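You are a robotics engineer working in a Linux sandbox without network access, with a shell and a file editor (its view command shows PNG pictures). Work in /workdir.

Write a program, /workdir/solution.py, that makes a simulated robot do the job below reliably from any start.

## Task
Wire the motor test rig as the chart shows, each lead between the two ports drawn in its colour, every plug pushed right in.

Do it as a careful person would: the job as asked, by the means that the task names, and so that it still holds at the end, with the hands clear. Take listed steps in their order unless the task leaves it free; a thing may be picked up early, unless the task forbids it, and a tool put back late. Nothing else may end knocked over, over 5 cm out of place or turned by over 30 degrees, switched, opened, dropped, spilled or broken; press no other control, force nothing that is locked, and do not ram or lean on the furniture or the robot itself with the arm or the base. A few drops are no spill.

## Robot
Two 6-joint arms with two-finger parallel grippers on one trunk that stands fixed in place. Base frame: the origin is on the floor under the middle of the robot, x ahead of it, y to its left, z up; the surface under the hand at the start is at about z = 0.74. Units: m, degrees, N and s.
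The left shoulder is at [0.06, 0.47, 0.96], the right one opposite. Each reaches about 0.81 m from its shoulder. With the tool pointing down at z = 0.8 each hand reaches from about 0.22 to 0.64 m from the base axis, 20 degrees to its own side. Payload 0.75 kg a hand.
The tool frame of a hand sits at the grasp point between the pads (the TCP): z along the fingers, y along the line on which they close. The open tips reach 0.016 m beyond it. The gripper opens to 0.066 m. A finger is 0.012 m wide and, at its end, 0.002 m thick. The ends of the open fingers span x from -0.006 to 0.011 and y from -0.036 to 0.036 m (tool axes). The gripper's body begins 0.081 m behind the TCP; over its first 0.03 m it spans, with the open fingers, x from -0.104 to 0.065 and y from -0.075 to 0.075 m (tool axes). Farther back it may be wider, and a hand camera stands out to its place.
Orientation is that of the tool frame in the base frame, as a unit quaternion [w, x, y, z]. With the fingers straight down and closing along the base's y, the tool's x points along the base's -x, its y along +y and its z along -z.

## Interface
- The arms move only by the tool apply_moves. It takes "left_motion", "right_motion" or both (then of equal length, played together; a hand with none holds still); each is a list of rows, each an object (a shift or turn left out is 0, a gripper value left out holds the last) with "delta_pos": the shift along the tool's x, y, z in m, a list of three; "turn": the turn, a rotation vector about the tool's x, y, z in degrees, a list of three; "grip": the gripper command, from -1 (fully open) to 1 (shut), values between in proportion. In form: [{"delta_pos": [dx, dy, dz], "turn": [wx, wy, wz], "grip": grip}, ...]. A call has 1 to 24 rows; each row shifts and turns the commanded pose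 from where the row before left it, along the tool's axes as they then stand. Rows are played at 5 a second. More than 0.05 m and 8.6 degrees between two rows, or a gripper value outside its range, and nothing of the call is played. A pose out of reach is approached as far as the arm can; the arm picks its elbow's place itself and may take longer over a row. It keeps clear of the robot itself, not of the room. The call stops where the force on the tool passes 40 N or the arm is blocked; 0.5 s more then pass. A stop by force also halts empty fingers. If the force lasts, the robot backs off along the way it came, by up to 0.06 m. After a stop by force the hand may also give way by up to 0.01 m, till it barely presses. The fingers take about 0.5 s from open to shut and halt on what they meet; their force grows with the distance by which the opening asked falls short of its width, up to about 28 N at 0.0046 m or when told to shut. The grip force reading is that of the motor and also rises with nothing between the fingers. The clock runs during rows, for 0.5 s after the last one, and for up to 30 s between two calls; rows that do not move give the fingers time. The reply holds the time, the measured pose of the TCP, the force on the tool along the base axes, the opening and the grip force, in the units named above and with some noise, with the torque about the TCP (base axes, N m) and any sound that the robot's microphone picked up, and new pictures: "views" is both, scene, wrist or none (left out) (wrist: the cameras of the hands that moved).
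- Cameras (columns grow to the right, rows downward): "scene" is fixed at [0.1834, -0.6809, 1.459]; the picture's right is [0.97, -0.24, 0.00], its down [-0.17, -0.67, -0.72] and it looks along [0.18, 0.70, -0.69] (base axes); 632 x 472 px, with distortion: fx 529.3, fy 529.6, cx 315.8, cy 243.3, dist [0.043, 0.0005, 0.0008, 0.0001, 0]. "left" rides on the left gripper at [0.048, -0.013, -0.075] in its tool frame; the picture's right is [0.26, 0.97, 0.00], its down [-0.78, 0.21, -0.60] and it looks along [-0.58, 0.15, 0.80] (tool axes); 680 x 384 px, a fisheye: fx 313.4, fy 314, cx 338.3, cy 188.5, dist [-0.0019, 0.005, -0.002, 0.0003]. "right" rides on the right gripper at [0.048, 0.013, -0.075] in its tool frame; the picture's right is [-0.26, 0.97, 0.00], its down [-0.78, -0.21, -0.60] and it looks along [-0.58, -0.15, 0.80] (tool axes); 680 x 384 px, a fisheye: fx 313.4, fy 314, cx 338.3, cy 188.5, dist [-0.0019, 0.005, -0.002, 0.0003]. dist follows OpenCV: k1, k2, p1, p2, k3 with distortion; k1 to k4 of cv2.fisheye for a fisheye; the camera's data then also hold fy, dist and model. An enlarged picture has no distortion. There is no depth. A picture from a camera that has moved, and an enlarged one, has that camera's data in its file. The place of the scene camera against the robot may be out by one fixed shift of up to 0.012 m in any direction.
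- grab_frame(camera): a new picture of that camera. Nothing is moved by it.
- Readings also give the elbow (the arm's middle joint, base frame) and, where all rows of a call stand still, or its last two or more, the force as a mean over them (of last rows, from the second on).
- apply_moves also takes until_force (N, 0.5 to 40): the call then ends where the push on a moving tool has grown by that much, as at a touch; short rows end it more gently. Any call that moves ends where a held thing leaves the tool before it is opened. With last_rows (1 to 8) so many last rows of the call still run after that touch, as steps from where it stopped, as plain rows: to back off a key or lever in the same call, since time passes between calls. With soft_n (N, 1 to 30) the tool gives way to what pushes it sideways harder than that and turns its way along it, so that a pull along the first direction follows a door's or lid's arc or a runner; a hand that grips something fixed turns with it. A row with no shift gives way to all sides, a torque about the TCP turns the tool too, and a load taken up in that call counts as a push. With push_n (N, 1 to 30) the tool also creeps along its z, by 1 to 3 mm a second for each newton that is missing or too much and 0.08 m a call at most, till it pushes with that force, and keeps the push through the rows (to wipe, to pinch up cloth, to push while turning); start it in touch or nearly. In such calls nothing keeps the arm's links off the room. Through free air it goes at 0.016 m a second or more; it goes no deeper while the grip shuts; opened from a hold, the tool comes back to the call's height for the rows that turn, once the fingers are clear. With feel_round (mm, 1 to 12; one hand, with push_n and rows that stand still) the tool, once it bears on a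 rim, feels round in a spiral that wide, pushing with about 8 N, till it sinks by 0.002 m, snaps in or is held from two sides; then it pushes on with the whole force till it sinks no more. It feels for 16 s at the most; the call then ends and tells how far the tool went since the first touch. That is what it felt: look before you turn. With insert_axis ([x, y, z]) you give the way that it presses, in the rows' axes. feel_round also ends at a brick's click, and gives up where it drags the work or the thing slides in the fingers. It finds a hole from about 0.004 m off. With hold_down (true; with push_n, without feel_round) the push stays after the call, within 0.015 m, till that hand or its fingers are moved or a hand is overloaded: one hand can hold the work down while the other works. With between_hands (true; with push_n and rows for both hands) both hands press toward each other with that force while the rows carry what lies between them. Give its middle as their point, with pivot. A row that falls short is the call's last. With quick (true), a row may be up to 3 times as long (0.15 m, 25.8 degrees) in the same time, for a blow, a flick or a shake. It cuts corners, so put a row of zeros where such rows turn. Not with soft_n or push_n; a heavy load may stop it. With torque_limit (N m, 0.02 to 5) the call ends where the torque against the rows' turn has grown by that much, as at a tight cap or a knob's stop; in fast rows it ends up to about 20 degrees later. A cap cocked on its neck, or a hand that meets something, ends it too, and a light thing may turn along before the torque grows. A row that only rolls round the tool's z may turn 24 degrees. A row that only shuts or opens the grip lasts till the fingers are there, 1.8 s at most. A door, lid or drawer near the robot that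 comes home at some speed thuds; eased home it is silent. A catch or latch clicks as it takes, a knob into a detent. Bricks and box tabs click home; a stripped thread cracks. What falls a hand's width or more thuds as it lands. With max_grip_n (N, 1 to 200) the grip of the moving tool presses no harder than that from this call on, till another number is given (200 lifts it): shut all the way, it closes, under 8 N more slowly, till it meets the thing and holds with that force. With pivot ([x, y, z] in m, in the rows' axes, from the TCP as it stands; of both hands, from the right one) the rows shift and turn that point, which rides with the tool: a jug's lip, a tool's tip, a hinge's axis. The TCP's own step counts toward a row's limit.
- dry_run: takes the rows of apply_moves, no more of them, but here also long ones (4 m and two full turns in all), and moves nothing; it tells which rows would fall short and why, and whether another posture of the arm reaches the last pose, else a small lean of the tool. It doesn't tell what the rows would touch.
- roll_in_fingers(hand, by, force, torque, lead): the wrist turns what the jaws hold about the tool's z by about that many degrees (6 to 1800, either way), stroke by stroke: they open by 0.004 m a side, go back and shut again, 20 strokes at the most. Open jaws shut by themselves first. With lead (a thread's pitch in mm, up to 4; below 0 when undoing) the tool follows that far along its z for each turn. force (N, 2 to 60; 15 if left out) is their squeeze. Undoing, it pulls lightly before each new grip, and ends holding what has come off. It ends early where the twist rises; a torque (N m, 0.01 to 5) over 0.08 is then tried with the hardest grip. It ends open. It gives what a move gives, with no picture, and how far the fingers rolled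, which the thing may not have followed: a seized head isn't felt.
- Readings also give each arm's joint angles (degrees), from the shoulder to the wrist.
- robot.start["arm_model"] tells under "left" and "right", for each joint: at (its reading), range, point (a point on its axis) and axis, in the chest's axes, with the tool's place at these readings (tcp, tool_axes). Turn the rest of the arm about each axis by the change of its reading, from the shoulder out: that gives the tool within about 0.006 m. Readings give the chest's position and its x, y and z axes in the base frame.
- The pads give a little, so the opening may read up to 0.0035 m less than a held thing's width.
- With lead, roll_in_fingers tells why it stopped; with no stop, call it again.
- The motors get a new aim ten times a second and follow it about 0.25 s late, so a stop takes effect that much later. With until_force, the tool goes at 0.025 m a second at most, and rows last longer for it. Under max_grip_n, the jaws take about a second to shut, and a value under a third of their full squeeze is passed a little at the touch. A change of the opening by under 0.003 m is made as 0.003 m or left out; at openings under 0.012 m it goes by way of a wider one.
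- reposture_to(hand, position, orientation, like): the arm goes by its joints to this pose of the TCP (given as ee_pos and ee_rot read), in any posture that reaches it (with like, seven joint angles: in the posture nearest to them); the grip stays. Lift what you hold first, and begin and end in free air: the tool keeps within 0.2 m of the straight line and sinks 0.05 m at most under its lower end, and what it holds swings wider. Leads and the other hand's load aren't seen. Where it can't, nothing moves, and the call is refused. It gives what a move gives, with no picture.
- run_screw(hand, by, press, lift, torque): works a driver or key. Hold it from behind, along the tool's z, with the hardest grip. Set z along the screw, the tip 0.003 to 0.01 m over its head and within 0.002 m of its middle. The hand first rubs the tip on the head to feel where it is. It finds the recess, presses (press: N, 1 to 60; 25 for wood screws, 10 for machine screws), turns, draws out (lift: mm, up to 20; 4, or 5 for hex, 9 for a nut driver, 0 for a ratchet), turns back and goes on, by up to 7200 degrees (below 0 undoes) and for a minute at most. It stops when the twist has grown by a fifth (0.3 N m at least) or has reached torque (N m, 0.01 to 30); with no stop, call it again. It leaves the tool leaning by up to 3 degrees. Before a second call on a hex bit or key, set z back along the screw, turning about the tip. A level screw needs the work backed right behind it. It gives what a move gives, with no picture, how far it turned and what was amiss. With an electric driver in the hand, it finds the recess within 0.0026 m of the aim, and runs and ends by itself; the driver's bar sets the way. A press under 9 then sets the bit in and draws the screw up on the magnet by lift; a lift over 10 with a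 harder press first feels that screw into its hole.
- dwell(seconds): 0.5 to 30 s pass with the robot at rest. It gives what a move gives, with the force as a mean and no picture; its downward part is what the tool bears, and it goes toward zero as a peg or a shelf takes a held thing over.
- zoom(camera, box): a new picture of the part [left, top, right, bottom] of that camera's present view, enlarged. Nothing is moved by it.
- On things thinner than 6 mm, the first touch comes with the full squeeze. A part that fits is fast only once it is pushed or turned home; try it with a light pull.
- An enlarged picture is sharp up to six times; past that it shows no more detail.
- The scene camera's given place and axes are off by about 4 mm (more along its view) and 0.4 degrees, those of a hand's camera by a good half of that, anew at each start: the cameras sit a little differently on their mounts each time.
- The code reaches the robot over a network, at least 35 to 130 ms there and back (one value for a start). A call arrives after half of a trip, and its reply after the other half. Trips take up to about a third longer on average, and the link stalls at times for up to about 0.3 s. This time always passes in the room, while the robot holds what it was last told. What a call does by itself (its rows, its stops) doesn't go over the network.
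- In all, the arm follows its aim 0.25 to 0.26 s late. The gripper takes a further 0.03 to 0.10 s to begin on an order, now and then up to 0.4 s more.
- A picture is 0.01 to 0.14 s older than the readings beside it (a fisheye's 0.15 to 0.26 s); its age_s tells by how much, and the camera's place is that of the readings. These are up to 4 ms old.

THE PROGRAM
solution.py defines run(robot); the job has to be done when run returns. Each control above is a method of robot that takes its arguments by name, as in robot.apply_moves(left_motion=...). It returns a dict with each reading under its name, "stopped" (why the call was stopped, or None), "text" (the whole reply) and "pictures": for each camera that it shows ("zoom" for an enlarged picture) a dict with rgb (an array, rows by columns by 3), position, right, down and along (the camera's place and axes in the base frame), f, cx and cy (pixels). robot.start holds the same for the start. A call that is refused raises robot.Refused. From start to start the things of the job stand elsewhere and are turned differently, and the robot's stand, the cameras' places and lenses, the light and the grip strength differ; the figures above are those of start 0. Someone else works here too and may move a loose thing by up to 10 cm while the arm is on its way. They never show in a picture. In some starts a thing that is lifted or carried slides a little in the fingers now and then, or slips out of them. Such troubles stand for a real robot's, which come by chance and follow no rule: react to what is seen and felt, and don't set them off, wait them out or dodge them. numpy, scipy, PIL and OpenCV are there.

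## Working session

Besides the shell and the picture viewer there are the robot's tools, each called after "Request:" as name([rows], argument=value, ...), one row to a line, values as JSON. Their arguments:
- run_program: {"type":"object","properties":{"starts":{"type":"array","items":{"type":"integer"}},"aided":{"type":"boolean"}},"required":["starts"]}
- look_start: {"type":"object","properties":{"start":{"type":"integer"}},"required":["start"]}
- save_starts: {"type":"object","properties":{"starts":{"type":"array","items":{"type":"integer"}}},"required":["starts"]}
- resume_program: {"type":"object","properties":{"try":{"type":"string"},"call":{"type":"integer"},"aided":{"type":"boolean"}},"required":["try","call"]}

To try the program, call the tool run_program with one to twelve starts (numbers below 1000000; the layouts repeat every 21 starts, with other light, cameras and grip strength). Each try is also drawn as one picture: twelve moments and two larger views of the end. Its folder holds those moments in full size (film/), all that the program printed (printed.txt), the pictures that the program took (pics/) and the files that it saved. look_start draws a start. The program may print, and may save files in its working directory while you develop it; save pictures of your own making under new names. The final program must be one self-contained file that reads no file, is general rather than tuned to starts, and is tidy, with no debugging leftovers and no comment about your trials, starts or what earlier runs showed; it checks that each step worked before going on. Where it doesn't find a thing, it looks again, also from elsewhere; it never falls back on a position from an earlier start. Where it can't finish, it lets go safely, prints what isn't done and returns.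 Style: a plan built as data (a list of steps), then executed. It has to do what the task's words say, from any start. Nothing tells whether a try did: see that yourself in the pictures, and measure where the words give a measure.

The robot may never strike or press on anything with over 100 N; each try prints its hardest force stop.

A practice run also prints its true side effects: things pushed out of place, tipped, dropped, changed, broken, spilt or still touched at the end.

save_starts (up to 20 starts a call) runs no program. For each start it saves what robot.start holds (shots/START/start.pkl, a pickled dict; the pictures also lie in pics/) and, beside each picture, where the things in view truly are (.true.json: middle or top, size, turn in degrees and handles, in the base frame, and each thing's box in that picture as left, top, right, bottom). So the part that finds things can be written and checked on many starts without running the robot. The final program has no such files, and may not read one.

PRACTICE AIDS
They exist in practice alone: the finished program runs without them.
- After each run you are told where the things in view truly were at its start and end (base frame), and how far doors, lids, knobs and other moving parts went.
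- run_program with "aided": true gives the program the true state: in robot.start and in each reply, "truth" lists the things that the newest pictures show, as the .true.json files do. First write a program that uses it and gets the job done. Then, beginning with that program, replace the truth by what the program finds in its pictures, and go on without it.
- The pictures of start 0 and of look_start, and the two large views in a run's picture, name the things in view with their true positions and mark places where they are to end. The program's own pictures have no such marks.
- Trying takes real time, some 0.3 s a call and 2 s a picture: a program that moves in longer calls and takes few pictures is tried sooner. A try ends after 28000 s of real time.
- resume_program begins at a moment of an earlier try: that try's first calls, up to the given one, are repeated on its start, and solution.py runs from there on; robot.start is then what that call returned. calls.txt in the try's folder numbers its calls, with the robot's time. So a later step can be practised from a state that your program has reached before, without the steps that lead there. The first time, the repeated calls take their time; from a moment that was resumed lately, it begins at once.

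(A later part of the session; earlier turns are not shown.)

```bash
cd /workdir && cat src/b_view.py
```

```text
# ---------------------------------------------------------------- pictures

class View:
    """A picture of a hand camera, with the pose and opening of the hand that took it."""

    def __init__(self, picture, tool, mount, opening):
        self.rgb = picture["rgb"]
        self.focal = np.array([picture["f"], picture.get("fy", picture["f"])])
        self.middle = np.array([picture["cx"], picture["cy"]])
        self.lens = np.array(picture["dist"]) if picture.get("model") == "fisheye" else None
        self.mount, self.opening = mount, opening
        self.set_tool(tool)
        self.smooth = cv2.GaussianBlur(self.rgb.astype(np.float32), (0, 0), 0.8)
        self.lab = cv2.cvtColor(self.smooth / 255, cv2.COLOR_RGB2Lab)
        self.cues = {}

    def set_tool(self, tool):
        self.tool = tool
        camera = tool @ self.mount
        self.eye, self.axes = camera[:3, 3], camera[:3, :3]

    def project(self, points):
        local = (np.asarray(points) - self.eye) @ self.axes
        if self.lens is None:
            flat = local[..., :2] / np.maximum(local[..., 2:], 1e-3)
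        else:
            radius = np.hypot(local[..., 0], local[..., 1]) + 1e-12
            angle = np.arctan2(radius, local[..., 2])
            bent = angle * np.polyval(np.r_[self.lens[::-1], 1], angle ** 2)
            flat = local[..., :2] * (bent / radius)[..., None]
        return flat * self.focal + self.middle

    def sample(self, points, image):
        pixels = self.project(points).astype(np.float32)
        count = pixels.size // 2
        table = np.zeros((count // 1024 + 1, 1024, 2), np.float32)
        table.reshape(-1, 2)[:count] = pixels.reshape(-1, 2)
        values = cv2.remap(image, table, None, cv2.INTER_LINEAR, borderMode=cv2.BORDER_REPLICATE)
        return values.reshape((-1,) + image.shape[2:])[:count].reshape(pixels.shape[:-1] + image.shape[2:])

    def pixel_size(self, point):
        return np.linalg.norm(point - self.eye) / self.focal[0]

    def finger_edges(self):
        """For each finger: its edges and the outward normals of the planes of sight through them."""
        for side in (1, -1):
            edges = placed(self.tool, (FINGER_EDGES + Y * self.opening / 2) * [1, side, 1])
            normals = unit(np.cross(edges[:, 0] - self.eye, edges[:, 1] - self.eye))
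            within = (edges[0, 0] + edges[2, 1]) / 2 - self.eye
            yield edges, -normals * np.sign(normals @ within)[:, None]

    def shows(self, points, margin=0.006):
        """Which points lie in the picture and clear of the fingers by that angle."""
        pixels, sight = self.project(points), unit(points - self.eye)
        seen = (pixels > 3).all(-1) & (pixels < np.array(self.rgb.shape[1::-1]) - 4).all(-1)
        seen &= sight @ self.axes[:, 2] > 0.5
        for _, normals in self.finger_edges():
            seen &= (sight @ normals.T).max(-1) > margin
        return seen

    def table_colour(self):
        spots = grid(X, Y, 0.12, 0.2, 0.004) + [self.tool[0, 3] - 0.03, self.tool[1, 3], TABLE]
        colours = self.sample(spots[self.shows(spots, 0.03)], self.smooth) + 3
        colours = colours[colours.min(1) > 0.62 * colours.max(1)]
        if len(colours) < 20:
            return np.full(3, 160.0)
        light = colours.sum(1)
        return np.median(colours[light >= 0.6 * np.percentile(light, 85)], 0)

    def cue(self, name):
        """An image that is about 1 higher on things of that colour than on the table."""
        if not self.cues:
            relative = (self.smooth + 3) / self.table_colour().astype(np.float32)
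            r, g, b = cv2.split(relative)
            top = np.maximum(np.maximum(r, g), b)
            light, scale = np.log((r + g + b) / 3), top + 0.08
            warmth = (g - b) / np.maximum(r - b, 0.02)
            self.cues = {
                "red": ramp((r - g) / scale, 0.15, 0.4) * ramp(warmth, 0.45, 0.25),
                "yellow": ramp((np.minimum(r, g) - b) / scale, 0.08, 0.28) * ramp(warmth, 0.4, 0.6),
                "green": ramp((g - np.maximum(r, b)) / scale, 0.08, 0.28),
                "blue": ramp((b - r) / scale, 0.15, 0.45) * ramp((b - g) / scale, 0.0, 0.15),
                "white": light / 0.3,
                "black": -light / 0.5,
                "brass": ramp((r - b) / scale, 0.1, 0.35) * ramp(warmth, 0.2, 0.4),
                "plain": ramp((top - np.minimum(np.minimum(r, g), b)) / scale, 0.4, 0.22),
            }
        return self.cues[name]

    def edge_offsets(self, points, normals, span, contrast=None):
        """How far along each normal the sharpest edge lies, and its step in colour.

        `contrast(inside, outside)` rates from 0 to 1 how well a pair of places suits the edge sought.
        """
        pixel = self.pixel_size(points.mean(0))
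        step = max(span / 20, 0.5 * pixel)
        count = int(span / step) + 3
        places = points[:, None] + normals[:, None] * (np.arange(-count, count + 1) * step)[:, None]
        colours = self.sample(places, self.lab) * [1, 1.5, 1.5]
        slope = np.linalg.norm(colours[:, 2:] - colours[:, :-2], axis=-1)
        rated = slope
        if contrast:
            apart = normals[:, None] * max(2 * pixel, 1.5 * step)
            rated = slope * contrast(places[:, 1:-1] - apart, places[:, 1:-1] + apart)
        row = np.arange(len(points))
        best = rated[:, 2:-2].argmax(1) + 2
        strength = rated[row, best] * max(1, pixel / step)
        best += np.stack([slope[row, best + k] for k in (-1, 0, 1)]).argmax(0) - 1
        low, peak, high = (slope[row, best + k] for k in (-1, 0, 1))
        fraction = np.clip(0.5 * (low - high) / np.minimum(low - 2 * peak + high, -1e-6), -1, 1)
        return (best + 1 - count + fraction) * step, strength


def camera_offset(view):
    """Where the camera truly sits against the open fingers: a shift in the tool frame, or None."""
    nominal, shade = view.mount, -np.log(view.lab[..., 0] + 5)
    shift = np.zeros(3)

    def darker_inside(inside, outside):
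        return ramp(view.sample(inside, shade) - view.sample(outside, shade), 0, 0.4)

    for span in (0.007, 0.005, 0.003, 0.0015, 0.001):
        t = np.linspace(0.12, 0.88, 14)[:, None]
        lines = [(a + t * (b - a), np.tile(normal, (len(t), 1)))
                 for edges, normals in view.finger_edges() for (a, b), normal in zip(edges, normals)]
        points, normals = map(np.concatenate, zip(*lines))
        offsets, _ = view.edge_offsets(points, normals, span, darker_inside)
        rows = -normals @ view.tool[:3, :3]
        change, _ = robust_solution(rows, offsets, np.ones(len(rows)), span / 3, np.eye(3) * 0.01, -shift)
        shift += change
        view.mount = shifted(nominal, shift)
        view.set_tool(view.tool)
    return shift if np.mean(np.abs(offsets - rows @ change) < 0.0005) > 0.75 else None


# ---------------------------------------------------------------- plugs

@dataclass
class Sighting:
    pose: np.ndarray
    score: float
    time: int = 0


def pin_size(colour):
    """Length and radius of the pin; the signal lead has a smaller one."""
    return (0.014, 0.00175) if colour == "white" else (0.016, 0.002)


def pin_tip(colour):
    return X * (BODY_HALF_LENGTH + pin_size(colour)[0])


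def plug_solids(eye, plug, colour, step):
    """Silhouettes of the body, pin, sleeve and start of the cord."""
    length, radius = pin_size(colour)
    half = np.array([BODY_HALF_LENGTH, BODY_HALF_WIDTH, BODY_HALF_WIDTH]) - BODY_ROUNDING
    turn = np.linspace(0, 2 * np.pi, 12, endpoint=False)
    circle, rear = np.c_[0 * turn, np.cos(turn), np.sin(turn)], -X * BODY_HALF_LENGTH
    solids = (
        (np.array(list(itertools.product((-1, 1), repeat=3))) * half, BODY_ROUNDING),
        (np.array([-rear, -rear + X * (length - radius)]), radius),
        (np.r_[rear + 0.0043 * circle, rear - X * SLEEVE_LENGTH + 0.0027 * circle], 0.0),
        (np.array([rear, rear - X * 0.025]), 0.0022),
    )
    return [outline(eye, placed(plug, corners), rounding, step) for corners, rounding in solids]


def clear_of(eye, solids, points, margin):
    clear = np.ones(points.shape[:-1], bool)
    for _, normals in solids:
        clear &= ((points - eye) @ normals.T).max(-1) > margin
    return clear


def plug_outline(view, plug, colour, step=0.0008):
    """The visible outline of a plug: points, normals and the part (0 body, 1 pin, 2 sleeve)."""
    solids = plug_solids(view.eye, plug, colour, step)
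    parts = []
    for i, (points, normals) in enumerate(solids[:3]):
        kept = clear_of(view.eye, solids[:i] + solids[i + 1:], points, 0.0005) & view.shows(points)
        parts.append((points[kept], normals[kept], np.full(kept.sum(), i)))
    return map(np.concatenate, zip(*parts))


def fit_plug(view, colour, guess, spread, spans=(0.0025, 0.002, 0.0015, 0.001, 0.0007)):
    """Fit the plug's outline to the edges in the picture.

    `spread` is how far it may be from the guess, along and about its own axes. The score is
    the share of the outline that has an edge.
    """
    own_axes = np.kron(np.eye(2), guess[:3, :3])
    pixel = view.pixel_size(guess[:3, 3])
    prior = own_axes @ np.diag((max(0.0004, 2 * pixel) / np.array(spread)) ** 2) @ own_axes.T
    plug = guess
    for span in spans:
        span = max(span, 2.5 * pixel)
        points, normals, part = plug_outline(view, plug, colour)
        if len(points) < 25:
            return Sighting(plug, 0.0)

        def contrast(inside, outside):
            body, pin = (view.sample(inside, view.cue(name)) - view.sample(outside, view.cue(name))
                         for name in (colour, "brass"))
            if colour in ("white", "black"):
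                body = 2 * np.maximum(body, -0.25 * body)
            return ramp(np.where(part[:, None] == 1, pin, body), -0.1, 0.5)

        offsets, strength = view.edge_offsets(points, normals, span, contrast)
        weights = ramp(strength, 0.5, 4) * np.where(part == 2, 0.4, 1)
        rows = np.c_[normals, np.cross(points - plug[:3, 3], normals)]
        step, _ = robust_solution(rows, offsets, weights, span / 3, prior, difference(guess, plug))
        plug = nudged(plug, step)
    matched = (np.abs(offsets - rows @ step) < max(0.0003, pixel)) & (strength > 1.5)
    return Sighting(plug, matched.mean())


def plug_spots(view, colour, centre, reach):
    """Places on the table where a patch of the colour is about as wide as a plug."""
    count = round(2 * reach / 0.001) + 1
    spots = (grid(X, Y, reach, reach, 0.001) + [centre[0], centre[1], TABLE + BODY_HALF_WIDTH]).reshape(count, count, 3)
    seen = view.shows(spots, 0.015) & (unit(spots - view.eye)[..., 2] < -0.35)
    cue = np.where(seen, view.sample(spots, view.cue(colour)), -1).astype(np.float32)
    if colour in ("white", "black"):
        cue[~seen] = 9
        disc = cv2.getStructuringElement(cv2.MORPH_ELLIPSE, (35, 35))
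        cue = cv2.morphologyEx(cue, cv2.MORPH_TOPHAT, disc) * view.sample(spots, view.cue("plain"))
    found = []
    for level in (0.4, 0.8):
        depth = cv2.distanceTransform(((cue > level) & seen).astype(np.uint8), cv2.DIST_L2, 5)
        depth = cv2.GaussianBlur(depth, (0, 0), 3)
        for i, j in np.argwhere((depth == cv2.dilate(depth, np.ones((13, 13)))) & (depth > 2.3) & (depth < 13)):
            if all(np.linalg.norm(spots[i, j] - other) > 0.008 for other in found):
                found.append(spots[i, j])
    return found


def match_plug(view, colour, spot, headings, shifts):
    """The best of these headings and shifts for a plug that lies flat near the spot."""
    sight = spot - view.eye
    smear = sight * [1, 1, 0] / abs(sight[2]) * (BODY_HALF_WIDTH - 0.001)
    along, across = np.array([-0.009, -0.003, 0.003, 0.009]), np.array([-0.0048, 0.0048])
    sides = [(np.c_[along, 0 * along + s * BODY_HALF_WIDTH], s * Y) for s in (1, -1)]
    sides += [(np.c_[0 * across + s * BODY_HALF_LENGTH, across], s * X) for s in (1, -1)]
    best = Sighting(None, -1.0)
    for heading in headings:
        axes = about(Z, heading)

        def mean(points, name):
            return view.sample(spot + shifts[:, None] + points, view.cue(name)).mean(1)

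        def on_axis(*positions):
            return np.outer(positions, axes[:, 0])

        steps = []
        for edge, normal in sides:
            normal = axes @ normal
            edge = edge @ axes[:, :2].T + smear * np.sign(smear @ normal)
            steps.append(np.clip(mean(edge - 0.0025 * normal, colour) - mean(edge + 0.0025 * normal, colour), -1, 1))
        fill = mean(on_axis(-0.01, -0.005, 0, 0.005, 0.01), "plain" if colour in ("white", "black") else colour)
        pin = mean(on_axis(0.021, 0.024, 0.026), "brass") - mean(on_axis(0.034, 0.038), "brass")
        cord = np.clip(mean(on_axis(-0.022, -0.028, -0.034), colour) - mean(on_axis(0.034, 0.038), colour), -1, 1)
        scores = fill * (0.4 * np.mean(steps, 0) + 0.2 * np.minimum(*steps[:2]) + 0.25 * pin + 0.15 * cord)
        if scores.max() > best.score:
            best = Sighting(pose(spot + shifts[scores.argmax()], axes), scores.max())
    return best


def heading_of(frame):
    return np.degrees(np.arctan2(frame[1, 0], frame[0, 0]))


LYING_SPREAD = (0.005, 0.005, 0.003, 0.12, 0.08, 0.2)


def find_plugs(view, colour, spots):
    """The plugs of that colour at these spots, best first."""
    found = []
    for spot in spots:
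        rough = match_plug(view, colour, spot, range(0, 360, 15), grid(X, Y, 0.008, 0.008, 0.002))
        if rough.score < 0.25:
            continue
        rough = match_plug(view, colour, rough.pose[:3, 3], heading_of(rough.pose) + np.arange(-9, 10, 3),
                           grid(X, Y, 0.002, 0.002, 0.001))
        fitted = fit_plug(view, colour, rough.pose, LYING_SPREAD)
        found.append(Sighting(fitted.pose, 0.5 * (fitted.score + rough.score)))
    distinct = []
    for plug in sorted(found, key=lambda plug: -plug.score):
        if all(distance(plug.pose, other.pose) > 0.011 for other in distinct):
            distinct.append(plug)
    return distinct


# ---------------------------------------------------------------- port rings

def ring_candidates(view):
    """Ring-like patches on upright planes ahead: (score, direction, box colour, is it red)."""
    radius = np.hypot(*np.mgrid[-14:15, -14:15])
    bands = [((radius >= a) & (radius <= b)).astype(np.float32) for a, b in ((0, 1.5), (4, 6.6), (9.8, 11.5))]
    y, z = np.meshgrid(np.arange(0.6, -0.45, -0.001), np.arange(0.86, 0.71, -0.001))
    found = []
    for x in (0.44, 0.47, 0.5, 0.535, 0.57, 0.61):
        points = np.stack([0 * y + x, y, z], -1)
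        colours = view.sample(points, view.lab)
        hole, ring, panel = (cv2.filter2D(colours, -1, band / band.sum()) for band in bands)
        unevenness = sum(cv2.filter2D((colours ** 2).sum(-1), -1, band / band.sum()) - (mean ** 2).sum(-1)
                         for band, mean in zip(bands[1:], (ring, panel)))
        holed = np.maximum(ramp((ring - hole)[..., 0] / (ring[..., 0] + 5), 0, 0.15), (panel - ring)[..., 0] > 5)
        score = np.linalg.norm(ring - panel, axis=-1) / np.sqrt(np.maximum(unevenness, 0) + 6) * holed
        score *= view.shows(points) & (unit(points - view.eye)[..., 0] > 0.4)
        for i, j in np.argwhere((score == cv2.dilate(score, np.ones((9, 9)))) & (score > 2.8)):
            light, _, yellowness = panel[i, j]
            box = "blue" if yellowness < -10 else "yellow" if yellowness > 30 else "white" if light > 50 else "dark"
            found.append((score[i, j], unit(points[i, j] - view.eye), box, ring[i, j, 1] > 20))
    distinct = []
    for candidate in sorted(found, key=lambda candidate: -candidate[0]):
        if all(np.linalg.norm(candidate[1] - other[1]) > 0.025 for other in distinct):
            distinct.append(candidate)
    return distinct[:18]


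def find_port_row(view):
    """Match the row of ports to the ring-like patches: the ports' places, or None."""
    candidates = ring_candidates(view)
    sight = np.array([candidate[1] for candidate in candidates])
    worth = np.array([[min(score, 5) * (box == port_box) * (red == name.endswith("+")) for name, _, port_box in PORTS]
                      for score, _, box, red in candidates])
    guesses = [(a, i, b, j, turn) for (a, i), (b, j) in itertools.product(np.argwhere(worth > 0), repeat=2)
               if j > i and sight[a] @ sight[b] < 0.999 for turn in range(-16, 17, 2)]
    if not guesses:
        return None
    a, i, b, j, turn = np.array(guesses).T
    normal = unit(np.cross(sight[a], sight[b]))
    along = np.c_[np.sin(np.radians(turn)), -np.cos(np.radians(turn)), 0 * turn]
    tilt = (along * normal).sum(1)
    along = unit(along - normal * tilt[:, None])
    reach = ((np.cross(sight[b], along) * normal).sum(1) * (PORT_ACROSS[j] - PORT_ACROSS[i])
             / (np.cross(sight[a], sight[b]) * normal).sum(1))
    rows = (sight[a] * reach[:, None])[:, None] + (PORT_ACROSS - PORT_ACROSS[i][:, None])[..., None] * along[:, None]
    rows = rows[(np.abs(tilt) < 0.17) & (reach > 0) & (np.abs(view.eye[2] + rows[:, 5, 2] - PORT_HEIGHT) < 0.05)]
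    if not len(rows):
        return None
    miss = np.sqrt(np.maximum((rows ** 2).sum(-1, keepdims=True) - (rows @ sight.T) ** 2, 0))
    support = (worth.T * ramp(miss, 0.005, 0.001)).max(2).sum(1)
    return view.eye + rows[support.argmax()] if support.max() > 22 else None


def measure_ring(view, centre, axes, search, solids=()):
    """Find a port's ring near that place, on a panel with these axes: centre and covariance, or None."""
    turn = np.linspace(0, 2 * np.pi, 90, endpoint=False)
    spokes = np.outer(np.cos(turn), axes[:, 1]) + np.outer(np.sin(turn), axes[:, 2])
    sight = unit(centre - view.eye)
    pixel = view.pixel_size(centre)
    blur = pixel / max(sight @ axes[:, 0], 0.1)
    if blur > 0.0022:
        return None

    def visible(points):
        return view.shows(points, 0.01) & clear_of(view.eye, solids, points, 0.001)

    shifts = grid(axes[:, 1], axes[:, 2], search, search, 0.0005)
    rim = centre + shifts[:, None] + spokes[::2] * RING_RADIUS
    apart = spokes[::2] * max(0.0007, 1.2 * blur)
    seen = visible(rim)[..., None]
    steps = (view.sample(rim - apart, view.lab) - view.sample(rim + apart, view.lab)) * seen
    mean = steps.sum(1) / np.maximum(seen.sum(1), 1)
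    scatter = (((steps - mean[:, None]) * seen) ** 2).sum((1, 2)) / np.maximum(seen.sum((1, 2)), 1)
    score = np.linalg.norm(mean, axis=1) / np.sqrt(scatter + 16) * np.sqrt(seen.mean((1, 2)))
    if score.max() < 0.7:
        return None
    start = centre = centre + shifts[score.argmax()]
    tint = view.lab @ (unit(mean[score.argmax()]) / np.linalg.norm(mean[score.argmax()])).astype(np.float32)

    def contrast(inside, outside):
        return ramp(view.sample(inside, tint) - view.sample(outside, tint), 0, 0.6)

    for span in (0.0015, 0.001, 0.0007):
        span = max(span, 2 * pixel)
        points = centre + spokes * RING_RADIUS
        seen = visible(points)
        if seen.mean() < 0.3:
            return None
        normals = unit(np.cross(np.cross(axes[:, 0], spokes[seen]), points[seen] - view.eye))
        offsets, strength = view.edge_offsets(points[seen], normals, span, contrast)
        shift, information = robust_solution(normals, offsets, ramp(strength, 0.3, 2), span / 3,
                                             np.eye(3) * (pixel / 0.01) ** 2, start - centre)
        centre = centre + shift
    matched = np.abs(offsets - normals @ shift) < max(0.0002, 0.7 * pixel)
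    if matched.mean() < 0.7 or matched.sum() < 25:
        return None
    floor = np.eye(3) * (0.0001 ** 2 + (0.15 * pixel) ** 2)
    floor += np.outer(sight, sight) * (0.008 * np.linalg.norm(centre - view.eye)) ** 2
    return centre, np.linalg.inv(information + 1e-6 * np.eye(3)) * pixel ** 2 + floor
```

```bash
cd /workdir && cat src/c_arm.py
```

```text
# ---------------------------------------------------------------- arms

JOINTS = [0, 1, 3, 4, 5, 6]  # the third joint reading belongs to no joint
JOINT_ERROR = np.radians([1.0, 0.7, 0.9, 2.2, 1.8, 2.2])  # how far a reading is off for good
JOINT_SLACK = np.radians([0.2, 0.06, 0.08, 0.06, 0.09, 0.06])  # and how far from pose to pose


class Arm:
    """One arm. Poses given to it and taken from it are true ones, with its errors allowed for."""

    def __init__(self, robot, name):
        start, model = robot.start, robot.start["arm_model"][name]
        chest = pose(start["chest position"], np.array(start["chest axes"]).T)
        self.robot, self.name, self.side = robot, name, 1 if name == "left" else -1
        self.model_angles = np.radians(model["at"])[JOINTS]
        self.limits = np.radians(model["range"])[JOINTS]
        self.pivots = placed(chest, model["point"])[JOINTS]
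        self.hinges = unit(np.array(model["axis"])[JOINTS] @ chest[:3, :3].T)
        u, _, v = np.linalg.svd(chest[:3, :3] @ np.array(model["tool_axes"]).T)
        self.model_tool = pose(placed(chest, model["tcp"]), u @ v)
        self.error = np.zeros(9)  # of the six joints, then of the tool's place
        self.slack = np.zeros(6)
        self.lag_bias = np.zeros((2, 6))
        self.rising = np.ones(6, bool)
        self.read(start)
        self.command = self.forward(self.angles)[0]
        picture = start["pictures"][name]
        self.given_mount = inverse(self.command) @ self.camera_pose(picture)
        self.mount = self.given_mount
        self.finder = View(picture, self.tool, self.mount, self.opening)

    @staticmethod
    def camera_pose(picture):
        u, _, v = np.linalg.svd(np.array([picture["right"], picture["down"], picture["along"]]).T)
        return pose(picture["position"], u @ v)

    def read(self, reply):
        measured = pose_from_reading(reply[self.name + "_ee_pos"], reply[self.name + "_ee_rot"])
        self.angles = self.solve(measured, np.radians(reply[self.name + "_joint angles"])[JOINTS])
        self.opening = reply[self.name + "_finger_gap"]
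        self.force = np.array(reply[self.name + "_contact_force"])

    def forward(self, angles):
        """The tool's pose at these joint angles, and its Jacobian."""
        axes, shift, hinges, pivots = np.eye(3), np.zeros(3), [], []
        for hinge, pivot, angle in zip(self.hinges, self.pivots, angles - self.model_angles):
            hinges.append(axes @ hinge)
            pivots.append(axes @ pivot + shift)
            axes = axes @ rotation(hinge * angle)
            shift = pivots[-1] - axes @ pivot
        tool = pose(shift, axes) @ self.model_tool
        return tool, np.c_[np.cross(hinges, tool[:3, 3] - pivots), hinges].T

    def solve(self, target, angles):
        """The joint angles next to the given ones that come nearest to the target."""
        for _ in range(30):
            tool, jacobian = self.forward(angles)
            miss = difference(target, tool)
            if np.abs(miss).max() < 1e-5:
                break
            step = np.linalg.solve(jacobian.T @ jacobian + 1e-5 * np.eye(6), jacobian.T @ miss)
            angles = angles + step * min(1, 0.4 / np.abs(step).max())
        return angles

    def true_pose(self, angles):
        return self.forward(angles + self.error[:6] + self.slack)[0] @ pose(self.error[6:])

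    @property
    def tool(self):
        return self.true_pose(self.angles)

    def angles_for(self, target, near):
        """The joint readings at which the tool is truly at the target, or None if it is out of reach."""
        offset = self.error[:6] + self.slack
        angles = self.solve(target @ pose(-self.error[6:]), near + offset) - offset
        within = ((angles > self.limits[:, 0] + 0.05) & (angles < self.limits[:, 1] - 0.05)).all()
        return angles if within and np.abs(difference(target, self.true_pose(angles))).max() < 2e-4 else None

    def wrist_reach(self, target):
        """Distance from the shoulder to the wrist with the tool at the target."""
        wrist = placed(target @ inverse(self.model_tool), self.pivots[4])
        return np.linalg.norm(wrist - self.pivots[1])

    def strain(self, target):
        """How awkward a pose is: 0 is easy, over 1 is best avoided, infinite is out of reach."""
        reach = self.wrist_reach(target)
        if reach > 0.59:
            return np.inf
        radial = target[:3, 3] - self.pivots[1]
        swing = np.arctan2(radial[1], radial[0])
        home = self.model_tool[:3, 3] - self.pivots[1]
        near = self.model_angles.copy()
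        near[0] += swing - np.arctan2(home[1], home[0])
        near[5] = near[0] - np.arctan2(-target[1, 0], -target[0, 0])
        angles = self.angles_for(target, near)
        if angles is None:
            return np.inf
        return (max(0, reach - 0.53) / 0.04) ** 2 + (max(0, 28 - np.degrees(angles[4])) / 14) ** 2

    def lag(self, angles, rising):
        """How far the joints come to rest from their command, by weight and friction."""
        reach = self.wrist_reach(self.forward(angles)[0])
        when_rising = np.radians([-0.13, -0.15 + 0.75 * reach, 0.0, -0.15, -0.2, -0.1]) + self.lag_bias[1]
        when_falling = np.radians([0.13, 0.55 + 3.95 * reach, 0.5, 0.15, 0.33, 0.1]) + self.lag_bias[0]
        return np.where(rising, when_rising, when_falling)

    def path_to(self, targets, step):
        path, start, angles = [], self.tool, self.angles
        for target in targets:
            way = difference(target, start)
            count = int(max(np.linalg.norm(way[:3]), 0.22 * np.linalg.norm(way[3:])) / step) + 1
            for i in range(1, count + 1):
                angles = self.angles_for(nudged(start, way * i / count), angles)
                if angles is None:
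                    raise Setback(f"the {self.name} arm cannot reach")
                path.append(angles)
            start = target
        return path

    def move(self, *targets, step=0.025, opening=None, free=True):
        """Go in straight lines through the targets. `free` says that nothing will be touched."""
        commands, before = [], self.angles
        for angles in self.path_to(targets, step):
            self.rising = np.where(np.abs(angles - before) > 3e-4, angles > before, self.rising)
            commands.append(angles - self.lag(angles, self.rising))
            before = angles
        self.play(commands, opening=opening)
        if free:
            self.lag_bias[self.rising.astype(int), range(6)] += 0.6 * np.clip(self.angles - before, -0.008, 0.008)
            self.lag_bias = np.clip(self.lag_bias, -0.012, 0.012)

    def settle(self, target, tolerance, tries=3, step=0.025, **options):
        """Move to the target, and again while the readings are off it by more than the tolerance."""
        for _ in range(tries):
            self.move(target, step=step, **options)
            if distance(target, self.tool) < tolerance:
                break

    def play(self, commands, opening=None, rest=1, **options):
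        """Send joint commands as rows, followed by rows of rest."""
        rows, poses = [], []
        last = self.command
        for angles in commands:
            way, start = difference(self.forward(angles)[0], last), last
            count = int(max(np.linalg.norm(way[:3]) / 0.047, np.linalg.norm(way[3:]) / 0.14)) + 1
            for i in range(1, count + 1):
                following = nudged(start, way * i / count)
                change = inverse(last) @ following
                rows.append({"delta_pos": change[:3, 3].tolist(),
                             "turn": np.degrees(rotation_vector(change[:3, :3])).tolist()})
                poses.append(following)
                last = following
        rows += [{} for _ in range(rest)]
        poses += [last] * rest
        if opening is not None:
            rows[0]["grip"] = 1 - 2 * opening / FULL_OPENING
        for first in range(0, len(rows), 24):
            reply = self.robot.apply_moves(**{self.name + "_motion": rows[first:first + 24]}, **options)
            self.read(reply)
            self.command = poses[first:first + 24][-1]
            if reply["stopped"] or "commanded pose" in reply["text"]:
                self.command = self.forward(self.angles)[0]
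                raise Setback(f"the {self.name} arm was stopped: {reply['stopped'] or 'out of reach'}")

    def grip(self, opening):
        self.play([], opening=opening, rest=3)

    def look(self, point=None, half_width=None):
        """A picture of this hand's camera: the whole one, or enlarged about a point."""
        if point is None:
            picture = self.robot.grab_frame(camera=self.name)["pictures"][self.name]
        else:
            self.finder.mount = self.mount
            self.finder.set_tool(self.tool)
            size = np.array(self.finder.rgb.shape[1::-1])
            half = min(half_width / self.finder.pixel_size(point), size[1] / 2)
            middle = np.clip(self.finder.project(point), half, size - half)
            box = np.r_[middle - half, middle + half].round().astype(int).tolist()
            picture = self.robot.zoom(camera=self.name, box=box)["pictures"]["zoom"]
        self.angles = self.solve(self.camera_pose(picture) @ inverse(self.given_mount), self.angles)
        return View(picture, self.tool, self.mount, self.opening)


# ---------------------------------------------------------------- the rig as a landmark

class Rig:
    """Kalman filter over the rig's place (x, y, heading) and both arms' errors."""

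    def __init__(self, arms):
        self.state = np.r_[0.5, 0.05, 0.0, np.zeros(18)]
        self.covariance = np.diag(np.r_[0.2, 0.3, 0.15, np.tile(np.r_[JOINT_ERROR, [0.0015] * 3], 2)] ** 2)
        self.share = {arm: slice(3 + 9 * i, 12 + 9 * i) for i, arm in enumerate(arms)}

    @property
    def frame(self):
        """At table height under the controller's middle, with x into the panels."""
        return pose([*self.state[:2], TABLE], rotation(Z * self.state[2]))

    def port(self, index):
        return self.frame @ pose([0, -PORT_ACROSS[index], PORT_HEIGHT - TABLE])

    def ring_rows(self, arm, index):
        """How a port's place, as the arm sees it, changes with the state and the joints' slack."""
        tool, jacobian = arm.forward(arm.angles + arm.error[:6] + arm.slack)
        place = self.port(index)[:3, 3]
        by_joint = -jacobian[:3] - np.cross(jacobian[3:].T, place - tool[:3, 3]).T
        rows = np.zeros((3, len(self.state) + 6))
        rows[:, :3] = np.c_[X, Y, np.cross(Z, place - self.frame[:3, 3])]
        rows[:, self.share[arm]] = np.c_[by_joint, -tool[:3, :3]]
        rows[:, -6:] = by_joint
        return rows

    def covariance_with_slack(self):
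        covariance = np.diag(np.r_[0 * self.state, JOINT_SLACK ** 2])
        covariance[:-6, :-6] = self.covariance
        return covariance

    def observe(self, arm, view, ports=range(len(PORTS)), solids=()):
        """Measure the rings in a new picture and learn from them; returns the ports seen."""
        covariance = self.covariance_with_slack()
        rows = {index: self.ring_rows(arm, index) for index in ports}
        doubt = {index: np.sqrt(np.diag(row @ covariance @ row.T)[1:].max()) for index, row in rows.items()}
        places = [self.port(index)[:3, 3] for index in range(len(PORTS))]
        if min(doubt.values()) > 0.004:
            places = find_port_row(view)
            if places is None:
                return []
            doubt = dict.fromkeys(ports, 0.001)
        rings = {}
        for index in ports:
            if doubt[index] < 0.005 and view.shows(places[index], -0.03):
                ring = measure_ring(view, places[index], self.frame[:3, :3], 0.002 + 2 * doubt[index], solids)
                if ring:
                    to_tool = inverse(view.tool)
                    rings[index] = placed(to_tool, ring[0]), to_tool[:3, :3] @ ring[1] @ view.tool[:3, :3]
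        while rings:
            worst = self.learn(arm, rings)
            if worst is None:
                break
            del rings[worst]
        view.set_tool(arm.tool)
        return list(rings)

    def learn(self, arm, rings):
        """Update the filter, unless a ring does not fit: then only say which it is."""
        before, slack = np.r_[self.state, np.zeros(6)], arm.slack
        prior = np.linalg.inv(self.covariance_with_slack())
        estimate = before
        for _ in range(5):
            self.adopt(arm, estimate)
            information, pull, misfit = prior.copy(), prior @ (before - estimate), {}
            tool = arm.tool
            for index, (centre, covariance) in rings.items():
                rows = self.ring_rows(arm, index)
                weight = np.linalg.inv(tool[:3, :3] @ covariance @ tool[:3, :3].T)
                miss = placed(tool, centre) - self.port(index)[:3, 3]
                information += rows.T @ weight @ rows
                pull += rows.T @ weight @ miss
                misfit[index] = miss @ weight @ miss
            estimate = estimate + np.linalg.solve(information, pull)
        worst = max(misfit, key=misfit.get)
        if misfit[worst] > 25 or (estimate - before) @ prior @ (estimate - before) > 60:
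            self.adopt(arm, np.r_[before[:-6], slack])
            return worst
        self.adopt(arm, estimate)
        self.covariance = np.linalg.inv(information)[:-6, :-6]
        return None

    def adopt(self, arm, estimate):
        self.state, arm.slack = estimate[:-6], estimate[-6:]
        for each, share in self.share.items():
            each.error = self.state[share]
```

```bash
cd /workdir && cat src/e_job.py
```

```text
# ---------------------------------------------------------------- the job

TRAVEL_HEIGHT = TABLE + 0.105
CARRY_HEIGHT = TABLE + 0.085
PAD = np.array([0.003, 0.0, 0.0125])  # the spot of the pads that should lie on the plug's axis
GRIP_SPOT = -0.002 * X  # and where on the axis
TIP_CLEARANCE = 0.0025
PICK_OPENING = 0.024
SURE = 0.7  # score from which a sighting counts


def hand_points(opening):
    """Points on the outside of the fingers and the gripper's body, in the tool frame."""
    half = opening / 2
    finger = [(x, half + y, z) for z, xs, y in ((0.016, (-0.002, 0.008), 0.002), (0.0, (-0.008, 0.011), 0.009),
                                                (-0.02, (-0.015, 0.015), 0.018), (-0.05, (-0.026, 0.025), 0.032))
              for x in xs]
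    body = [(x, y, -0.081) for x in np.linspace(-0.104, 0.065, 7) for y in (0.0, 0.04, 0.075)]
    points = np.array(finger + body)
    return np.r_[points, points * [1, -1, 1]]


def grip_pose(plug, pitch, roll):
    """The tool's pose for taking a plug off the table."""
    axes = pose(axes=about(Z, heading_of(plug)) @ about(X, roll) @ leaning(pitch))
    tool = shifted(axes, placed(plug, GRIP_SPOT) - placed(axes, PAD))
    lowest = placed(tool, hand_points(PICK_OPENING - 0.004))[:, 2].min()
    underside = max(plug[2, 3] - BODY_HALF_WIDTH, TABLE - 0.002)
    return shifted(tool, Z * (underside + TIP_CLEARANCE - lowest))


def over(tool, height):
    return shifted(tool, Z * (height - tool[2, 3]))


class Job:
    def __init__(self, robot):
        self.robot = robot
        self.arms = Arm(robot, "left"), Arm(robot, "right")
        self.rig = Rig(self.arms)
        self.sightings = {colour: [] for colour in COLOURS}
        self.seated = {}  # port index -> colour
        self.working = None

    # ---- getting about

    def park(self, arm):
        self.travel(arm, pose([0.33, 0.4 * arm.side, TABLE + 0.24], leaning(0)))

    def use(self, arm):
        """Make room for this arm by parking the other."""
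        if self.working is not arm:
            self.park(self.arms[arm is self.arms[0]])
            self.working = arm

    def travel(self, arm, target, height=TRAVEL_HEIGHT):
        """Go up, across in front of the rig, and down to the target."""
        start, rig = arm.tool, self.rig.frame
        if distance(start, target) < 0.03 and np.linalg.norm(difference(target, start)[3:]) < 0.2:
            return arm.move(target)
        ends = [over(tool, max(height, tool[2, 3])) for tool in (start, target)]
        depths = [placed(inverse(rig), tool[:3, 3])[0] + 0.06 for tool in ends]
        detour = []
        if max(depths) > 0.05 and abs(start[1, 3] - target[1, 3]) > 0.06:
            detour = [shifted(tool, -rig[:3, 0] * max(depth, 0)) for tool, depth in zip(ends, depths)]
        way = [start, ends[0], *detour, ends[1], target]
        arm.move(*[b for a, b in zip(way, way[1:]) if np.abs(difference(b, a)).max() > 0.002])

    def crowding(self, tool, opening):
        """How deep the hand would reach into the rig, the chart or a seated plug."""
        blocks = [((0, -0.265, 0), (0.3, 0.34, 0.092)), ((0.01, -0.11, 0), (0.3, 0.11, 0.107)),
                  ((0.03, -0.222, 0), (0.08, -0.174, 0.16)), ((0.1, -0.265, 0), (0.4, 0.34, 0.5))]
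        blocks += [((-0.04, -PORT_ACROSS[i] - 0.007, 0.038), (0, -PORT_ACROSS[i] + 0.007, 0.052)) for i in self.seated]
        points = placed(inverse(self.rig.frame) @ tool, hand_points(opening))
        return max(np.minimum(points - low, high - points).min(1).max() for low, high in blocks)

    # ---- looking

    def calibrate(self, arm):
        """Find the camera's place against the fingers, then the arm's errors from views of the ports."""
        self.use(arm)
        for y in (0.34, 0.26, 0.42, 0.18):
            self.travel(arm, pose([0.34, y * arm.side, TABLE + 0.12], leaning(-10)))
            shift = camera_offset(arm.look(placed(arm.tool, [0, 0, 0.005]), 0.052))
            if shift is not None:
                arm.mount = shifted(arm.given_mount, shift)
                break
        else:
            raise Setback(f"the {arm.name} camera does not show its fingers clearly")
        for y, yaw in ((0.06, 0), (0.16, -15), (0.04, 15), (0.25, 0)):
            self.travel(arm, pose([0.33, y * arm.side, TABLE + 0.18], about(Z, yaw * arm.side) @ leaning(32)))
            if len(self.rig.observe(arm, arm.look())) >= 6:
                break
        else:
            raise Setback(f"the {arm.name} camera does not find the ports")
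        for back, y, height, yaw, pitch in ((0.15, 0.2, 0.15, -20, 20), (0.11, 0.14, 0.11, -35, 20),
                                            (0.1, 0.08, 0.11, 20, 25)):
            place = [self.rig.state[0] - back, y * arm.side, TABLE + height]
            self.travel(arm, pose(place, about(Z, yaw * arm.side) @ leaning(pitch)))
            self.rig.observe(arm, arm.look())

    def free_spots(self, view, spots):
        """Those spots whose line of sight meets neither the rig nor a seated plug."""
        to_rig, free = inverse(self.rig.frame), []
        eye = placed(to_rig, view.eye)
        for spot in spots:
            place = placed(to_rig, spot)
            crossing = eye + (place - eye) * np.clip(-eye[0] / (place - eye)[0], 0, 1)
            if place[0] > -0.004 and any(-0.268 < y < 0.343 for y in (place[1], crossing[1])):
                continue
            plugs = [placed(self.rig.port(i), -X * BODY_HALF_LENGTH) - view.eye for i in self.seated]
            if all(np.linalg.norm(np.cross(plug, unit(spot - view.eye))) > 0.014 for plug in plugs):
                free.append(spot)
        return free

    def overlook(self, point, colours, arms=None):
        """Look down on the table round a point and note the plugs of these colours there."""
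        options = []
        for arm, pitch, yaw in itertools.product(arms or self.arms, (5, -5, 15, 25), (0, 25)):
            axes = pose(axes=about(Z, -yaw * arm.side) @ leaning(pitch))
            ahead = arm.mount[:3, 3] + 0.225 * unit(np.array([-0.42, -0.13 * np.sign(arm.mount[1, 3]), 1]))
            tool = shifted(axes, [point[0], point[1], TABLE] - placed(axes, ahead))
            tool = over(tool, max(tool[2, 3], TRAVEL_HEIGHT))
            cost = arm.strain(tool) + abs(pitch - 5) / 30 + yaw / 40 + 0.3 * (arm is not self.working)
            options.append((cost + 100 * max(0, self.crowding(tool, FULL_OPENING) + 0.015), arm, tool))
        cost, arm, tool = min(options, key=lambda option: option[0])
        if cost > 5:
            return None
        self.use(arm)
        self.travel(arm, tool)
        if arm.opening < FULL_OPENING - 0.004:
            arm.grip(FULL_OPENING)
        view = arm.look(np.array([point[0] + 0.01, point[1], TABLE]), 0.115)
        self.rig.observe(arm, view)
        for colour in colours:
            found = find_plugs(view, colour, self.free_spots(view, plug_spots(view, colour, point, 0.17)))
            found = [plug for plug in found if plug.score > SURE]
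            self.sightings[colour] = found + [
                old for old in self.sightings[colour]
                if not view.shows(placed(old.pose, [X * 0.035, -X * 0.035]), 0.05).all()
                and all(distance(old.pose, new.pose) > 0.012 for new in found)]
        return view

    def survey(self):
        for y in np.arange(0.46, -0.4, -0.12):
            self.overlook([self.rig.state[0] - 0.11, y], COLOURS)

    # ---- handling a plug

    def seat_pose(self, arm, port, hold):
        """The least awkward tool pose with the held plug right in the port, and its cost."""
        level = hold @ pose(axes=about(X, -np.degrees(np.arctan2(hold[1, 2], hold[1, 1]))))
        options = []
        for roll in (0, 6, 12, 18, 24):
            tool = self.rig.port(port) @ pose(-X * BODY_HALF_LENGTH, about(X, -roll * arm.side)) @ inverse(level)
            options.append((arm.strain(tool) + (roll / 20) ** 2, tool))
        return min(options, key=lambda option: option[0])

    def best_grip(self, plug, port=None):
        """(cost, arm, pitch, roll) for taking the plug, if a port is given so that it can go in there."""
        options = []
        for arm, pitch in itertools.product(self.arms, (20, 15, 25, 30)):
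            hold = inverse(grip_pose(plug, pitch, 0)) @ pose(plug[:3, 3], about(Z, heading_of(plug)))
            cost = ((pitch - 20) / 12) ** 2 + (0 if port is None else self.seat_pose(arm, port, hold)[0])
            for roll in (0, -8, 8) if cost < np.inf else ():
                tool = grip_pose(plug, pitch, roll)
                crowding = max(0, self.crowding(tool, PICK_OPENING) + 0.006)
                options.append((cost + arm.strain(tool) + abs(roll) / 8 + crowding / 0.004, arm, pitch, roll))
        return min(options, key=lambda option: option[0], default=(np.inf, None, 0, 0))

    def look_closely(self, arm, colour, plug, half_width):
        """Find again, from close by, the plug that was last seen at that pose."""
        view = arm.look(plug[:3, 3], half_width)
        self.rig.observe(arm, view)
        spots = self.free_spots(view, plug_spots(view, colour, plug[:3, 3], half_width))
        found = find_plugs(view, colour, [plug[:3, 3]] + [s for s in spots if np.linalg.norm(s - plug[:3, 3]) > 0.008])
        found = [each.pose for each in found if each.score > SURE - 0.1]
        if not found:
            raise Setback(f"the {colour} plug is not where it was seen")
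        return min(found, key=lambda each: distance(each, plug))

    def pick(self, arm, colour, plug, pitch, roll):
        """Take the plug and lift it; returns its pose in the tool frame."""
        self.use(arm)
        for _ in range(3):
            tool = grip_pose(plug, pitch, roll)
            self.travel(arm, shifted(tool, 0.05 * Z - 0.01 * plug[:3, 0]))
            expected, plug = plug, self.look_closely(arm, colour, plug, 0.055)
            if distance(plug, expected) < 0.012 and plug[:3, 0] @ expected[:3, 0] > 0.97:
                break
        else:
            raise Setback(f"the {colour} plug does not lie still")
        tool = grip_pose(plug, pitch, roll)
        arm.move(shifted(tool, 0.028 * Z), step=0.012, opening=PICK_OPENING)
        arm.move(shifted(tool, 0.008 * Z), step=0.008)
        view = arm.look(plug[:3, 3], 0.036)
        between = fit_plug(view, colour, plug, (0.003, 0.003, 0.002, 0.1, 0.05, 0.06), (0.004, 0.003, 0.002, 0.001, 0.0007))
        if between.score < 0.5:
            raise Setback(f"the {colour} plug is not between the fingers")
        plug = between.pose
        arm.settle(grip_pose(plug, pitch, roll), 0.0015, tries=2, step=0.005)
        arm.grip(0)
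        if not 0.0085 < arm.opening < 0.0135:
            raise Setback(f"the fingers closed to {arm.opening * 1000:.1f} mm on the {colour} plug")
        hold = inverse(arm.tool) @ plug
        flat = np.arctan2(hold[2, 0], -hold[0, 0])
        hold = pose(hold[:3, 3] * [1, 0, 1], rotation(Y * flat) @ leaning(0))
        arm.move(over(arm.tool, TABLE + 0.05), step=0.01)
        return self.measure_hold(arm, colour, hold, arm.look(placed(arm.tool, hold[:3, 3]), 0.034))

    def measure_hold(self, arm, colour, hold, view):
        fitted = fit_plug(view, colour, view.tool @ hold, (0.0015, 0.0005, 0.0015, 0.02, 0.06, 0.02))
        if fitted.score < 0.45:
            raise Setback(f"the {colour} plug is not seen in the fingers")
        return inverse(view.tool) @ fitted.pose
```

```bash
cd /workdir && cat dev.py exp.py rec.py off.py
```

```text
# ======== development only
import pickle, time, traceback
np.set_printoptions(precision=4,suppress=True,linewidth=200)
REC=[]; MOVES=[]; NOTE=['']; T0=time.time()
def log(*a): print(f'[{len(REC)-1}]',*a)
def mm(v): return (np.asarray(v)*1000).round(1)
def dg(v): return np.degrees(v).round(1)
def six(d): return f'{mm(d[:3])}{dg(d[3:])}'
_look=Arm.look
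def look(self,point=None,half_width=None):
    v=_look(self,point,half_width); v.rec=dict(rgb=cv2.imencode('.png',v.rgb)[1],focal=v.focal,middle=v.middle,lens=v.lens,mount=v.mount,opening=v.opening,tool=v.tool,arm=self.name,
        by=traceback.extract_stack()[-2].name,fits=[],rings=[],angles=self.angles,rising=self.rising,call=len(MOVES)); REC.append(v.rec); return v
Arm.look=look
_fit=fit_plug
def fit_plug(view,colour,guess,spread,*a,**k):
    r=_fit(view,colour,guess,spread,*a,**k); view.rec['fits'].append((colour,view.tool,guess,spread,r.pose,r.score,traceback.extract_stack()[-2].name)); return r
_obs=Rig.observe
def observe(self,arm,view,*a,**k):
    r=_obs(self,arm,view,*a,**k); view.rec.update(tool=view.tool,rig=self.frame,seen=r,slack=arm.slack); return r
Rig.observe=observe
_ring=measure_ring
def measure_ring(view,centre,axes,*a,**k):
    r=_ring(view,centre,axes,*a,**k); view.rec['rings'].append((view.tool,centre,axes,r)); return r
_read=Arm.read
def read(self,reply):
    _read(self,reply); self.reply={k:v for k,v in reply.items() if k!='pictures'}
Arm.read=read
_play=Arm.play
def play(self,commands,*a,**k):
    q0=self.angles
    try: return _play(self,commands,*a,**k)
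    finally: MOVES.append(dict(arm=self.name,q0=q0,q=self.angles,qc=self.solve(self.command,self.angles),rising=self.rising,bias=self.lag_bias.copy(),n=len(commands),reply=self.reply,by=[f.name for f in traceback.extract_stack()[-4:-1]],tool=self.tool,pic=len(REC)))
Arm.play=play
def dump(robot): pickle.dump((robot.start,REC,MOVES),open('rec.pkl','wb'))
def run(robot):
    try: experiment(robot)
    except Exception: traceback.print_exc(file=__import__('sys').stdout)
    finally: dump(robot)
def experiment(robot):
    job=Job(robot); rig=job.rig
    for arm in job.arms[::-1]: job.calibrate(arm); log(arm.name,dg(arm.error[:6]),mm(arm.error[6:]),rig.state[:3])
    job.survey()
    for c in COLOURS: log(c,*[f'{mm(s.pose[:3,3])} {heading_of(s.pose):.0f} {s.score:.2f};' for s in job.sightings[c]])
    for colour,port in (('black',1),('green',10),('red',0),('blue',11),('yellow',2),('white',9)):
      try:
        opts=[(job.best_grip(s.pose,port),s.pose) for s in job.sightings[colour]]
        if not opts: continue
        (cost,arm,pitch,roll),plug=min(opts,key=lambda o:o[0][0]); log('---',colour,port,cost,arm and arm.name,pitch,roll)
        if cost>4: continue
        hold=job.pick(arm,colour,plug,pitch,roll); log('hold',mm(hold[:3,3]),dg(rotation_vector(hold[:3,:3]@leaning(0).T)),arm.opening)
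        def aim(gap): return shifted(job.seat_pose(arm,port,hold)[1],-rig.frame[:3,0]*(pin_size(colour)[0]+gap))
        def where(): 
            p=inverse(rig.port(port))@arm.tool@hold; return f'tip {mm(placed(p,pin_tip(colour)))} rot {dg(rotation_vector(p[:3,:3]))} F {arm.force} gap {arm.opening}'
        def see():
            v=arm.look(placed(arm.tool,placed(hold,X*.008)),.036); h=job.measure_hold(arm,colour,hold,v)
            s=rig.observe(arm,v,[port],plug_solids(v.eye,v.tool@h,colour,.003)); return h,s
        job.travel(arm,aim(.03),CARRY_HEIGHT)
        for gap in (.018,.009,.003):
            arm.move(aim(gap),step=.006); a=where(); hold,s=see(); log(gap,a,'->',where(),s)
        for k in range(1,8):
            tgt=aim(-.004*k) if k<3 else aim(-.008-.007*(k-2))
            arm.move(tgt,step=.003,free=False); log('push',mm(placed(inverse(rig.port(port))@tgt@hold,pin_tip(colour))[0]),where(),arm.reply['text'][:0],[ (k,v) for k,v in arm.reply.items() if 'sound' in k])
            if k in(2,4): see()
        hold,s=see(); log('end',where(),s)
        arm.move(arm.tool,free=False); log('relax',where())
        arm.grip(.02); arm.look(placed(arm.tool,placed(hold,X*.008)),.036)
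        arm.move(shifted(arm.tool,[-.005,0,.03]),step=.008); arm.grip(FULL_OPENING); arm.look(placed(rig.port(port),-X*.02),.05)
        job.seated[port]=colour
      except Setback as e:
        log('SETBACK',e,arm.reply['text'][:300]); arm.look(); arm.grip(.03); arm.move(shifted(arm.tool,[-.02,0,.04])); arm.grip(FULL_OPENING)
    robot.grab_frame(camera='scene')
from off import *
from plot import grid as G, panel
def load(run):
    f=glob.glob(f'/workdir/runs/{run}*/rec.pkl')[0]; return pickle.load(open(f,'rb'))
def view_of(r):
    p=dict(rgb=cv2.imdecode(r['rgb'],1),f=r['focal'][0],fy=r['focal'][1],cx=r['middle'][0],cy=r['middle'][1])
    if r['lens'] is not None: p.update(model='fisheye',dist=r['lens'])
    v=View(p,r['tool'],r['mount'],r['opening']); v.rec=r; return v
def dots(im,v,pts,col,rad=14):
    for u in v.project(pts): cv2.circle(im,tuple(np.clip(np.round(u*16),-1e5,1e5).astype(int).tolist()),rad,col,-1,cv2.LINE_AA,4)
def overlay(r,i=None,gamma=.75,marks=True):
    v=view_of(r); im=((v.rgb[:,:,::-1]/255.)**gamma*255).astype(np.uint8); txt=[]
    for colour,tool,guess,spread,p,score,by in r['fits'] if marks else []:
        if score<.55 and by=='find_plugs': continue
        v.set_tool(tool); dots(im,v,next(plug_outline(v,p,colour,.0015)),(255,0,255),20); txt.append((v.project(p[:3,3]),'%s%.2f'%(colour[0],score)))
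    for tool,c,axes,res in r['rings'] if marks else []:
        v.set_tool(tool); t=np.linspace(0,6.28,24); circ=(np.outer(np.cos(t),axes[:,1])+np.outer(np.sin(t),axes[:,2]))*.008
        dots(im,v,(res[0] if res else c)+circ,(0,255,0) if res else (0,0,255),20)
    im=im[::-1,::-1].copy()
    for u,s in txt: u=np.array(im.shape[1::-1])-u; cv2.putText(im,s,(int(u[0])-30,int(u[1])),0,.9,(0,255,255),2)
    cv2.putText(im,f"{i} {r['arm'][0]} {r['by']}",(5,30),0,1.1,(0,255,255),2)
    return im
def show(run,idx,cols=4,scale=.5,marks=True,out='v/a.png'):
    st,R,M=load(run); G([cv2.resize(overlay(R[i],i,marks=marks),None,fx=scale,fy=scale,interpolation=cv2.INTER_AREA) for i in idx if i<len(R)],cols,out)
if __name__=='__main__':
    idx=[j for a in sys.argv[4].split(',') for j in (range(int(a.split(':')[0]),int(a.split(':')[1])+1) if ':' in a else [int(a)])]
    show(sys.argv[1],idx,int(sys.argv[2]),float(sys.argv[3]),len(sys.argv)<6)
import pickle,sys,time,numpy as np,cv2
cv2.setNumThreads(1)
np.set_printoptions(precision=4,suppress=True,linewidth=200)
import glob
for f in sorted(glob.glob('/workdir/src/[a-d]_*.py')): exec(compile(open(f).read(),f,'exec'))
class Fake:
    def __init__(s,st): s.start=st; s.pic=None
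    def grab_frame(s,camera): return {'pictures':{camera:s.pic}}
def draw(view,plugs,S=1):
    im=view.rgb[:,:,::-1].copy()
    for col,p in plugs:
        for u in view.project(next(plug_outline(view,p.pose,col,.0015))): cv2.circle(im,tuple(np.round(u*16).astype(int)),14,(255,0,255),-1,cv2.LINE_AA,4)
    im=im[::-1,::-1].copy()
    for col,p in plugs:
        u=np.array(im.shape[1::-1])-view.project(p.pose[:3,3]); cv2.putText(im,'%s %.2f'%(col[:3],p.score),(int(u[0])-30,int(u[1])),0,.6,(0,255,255),2)
    return im
```

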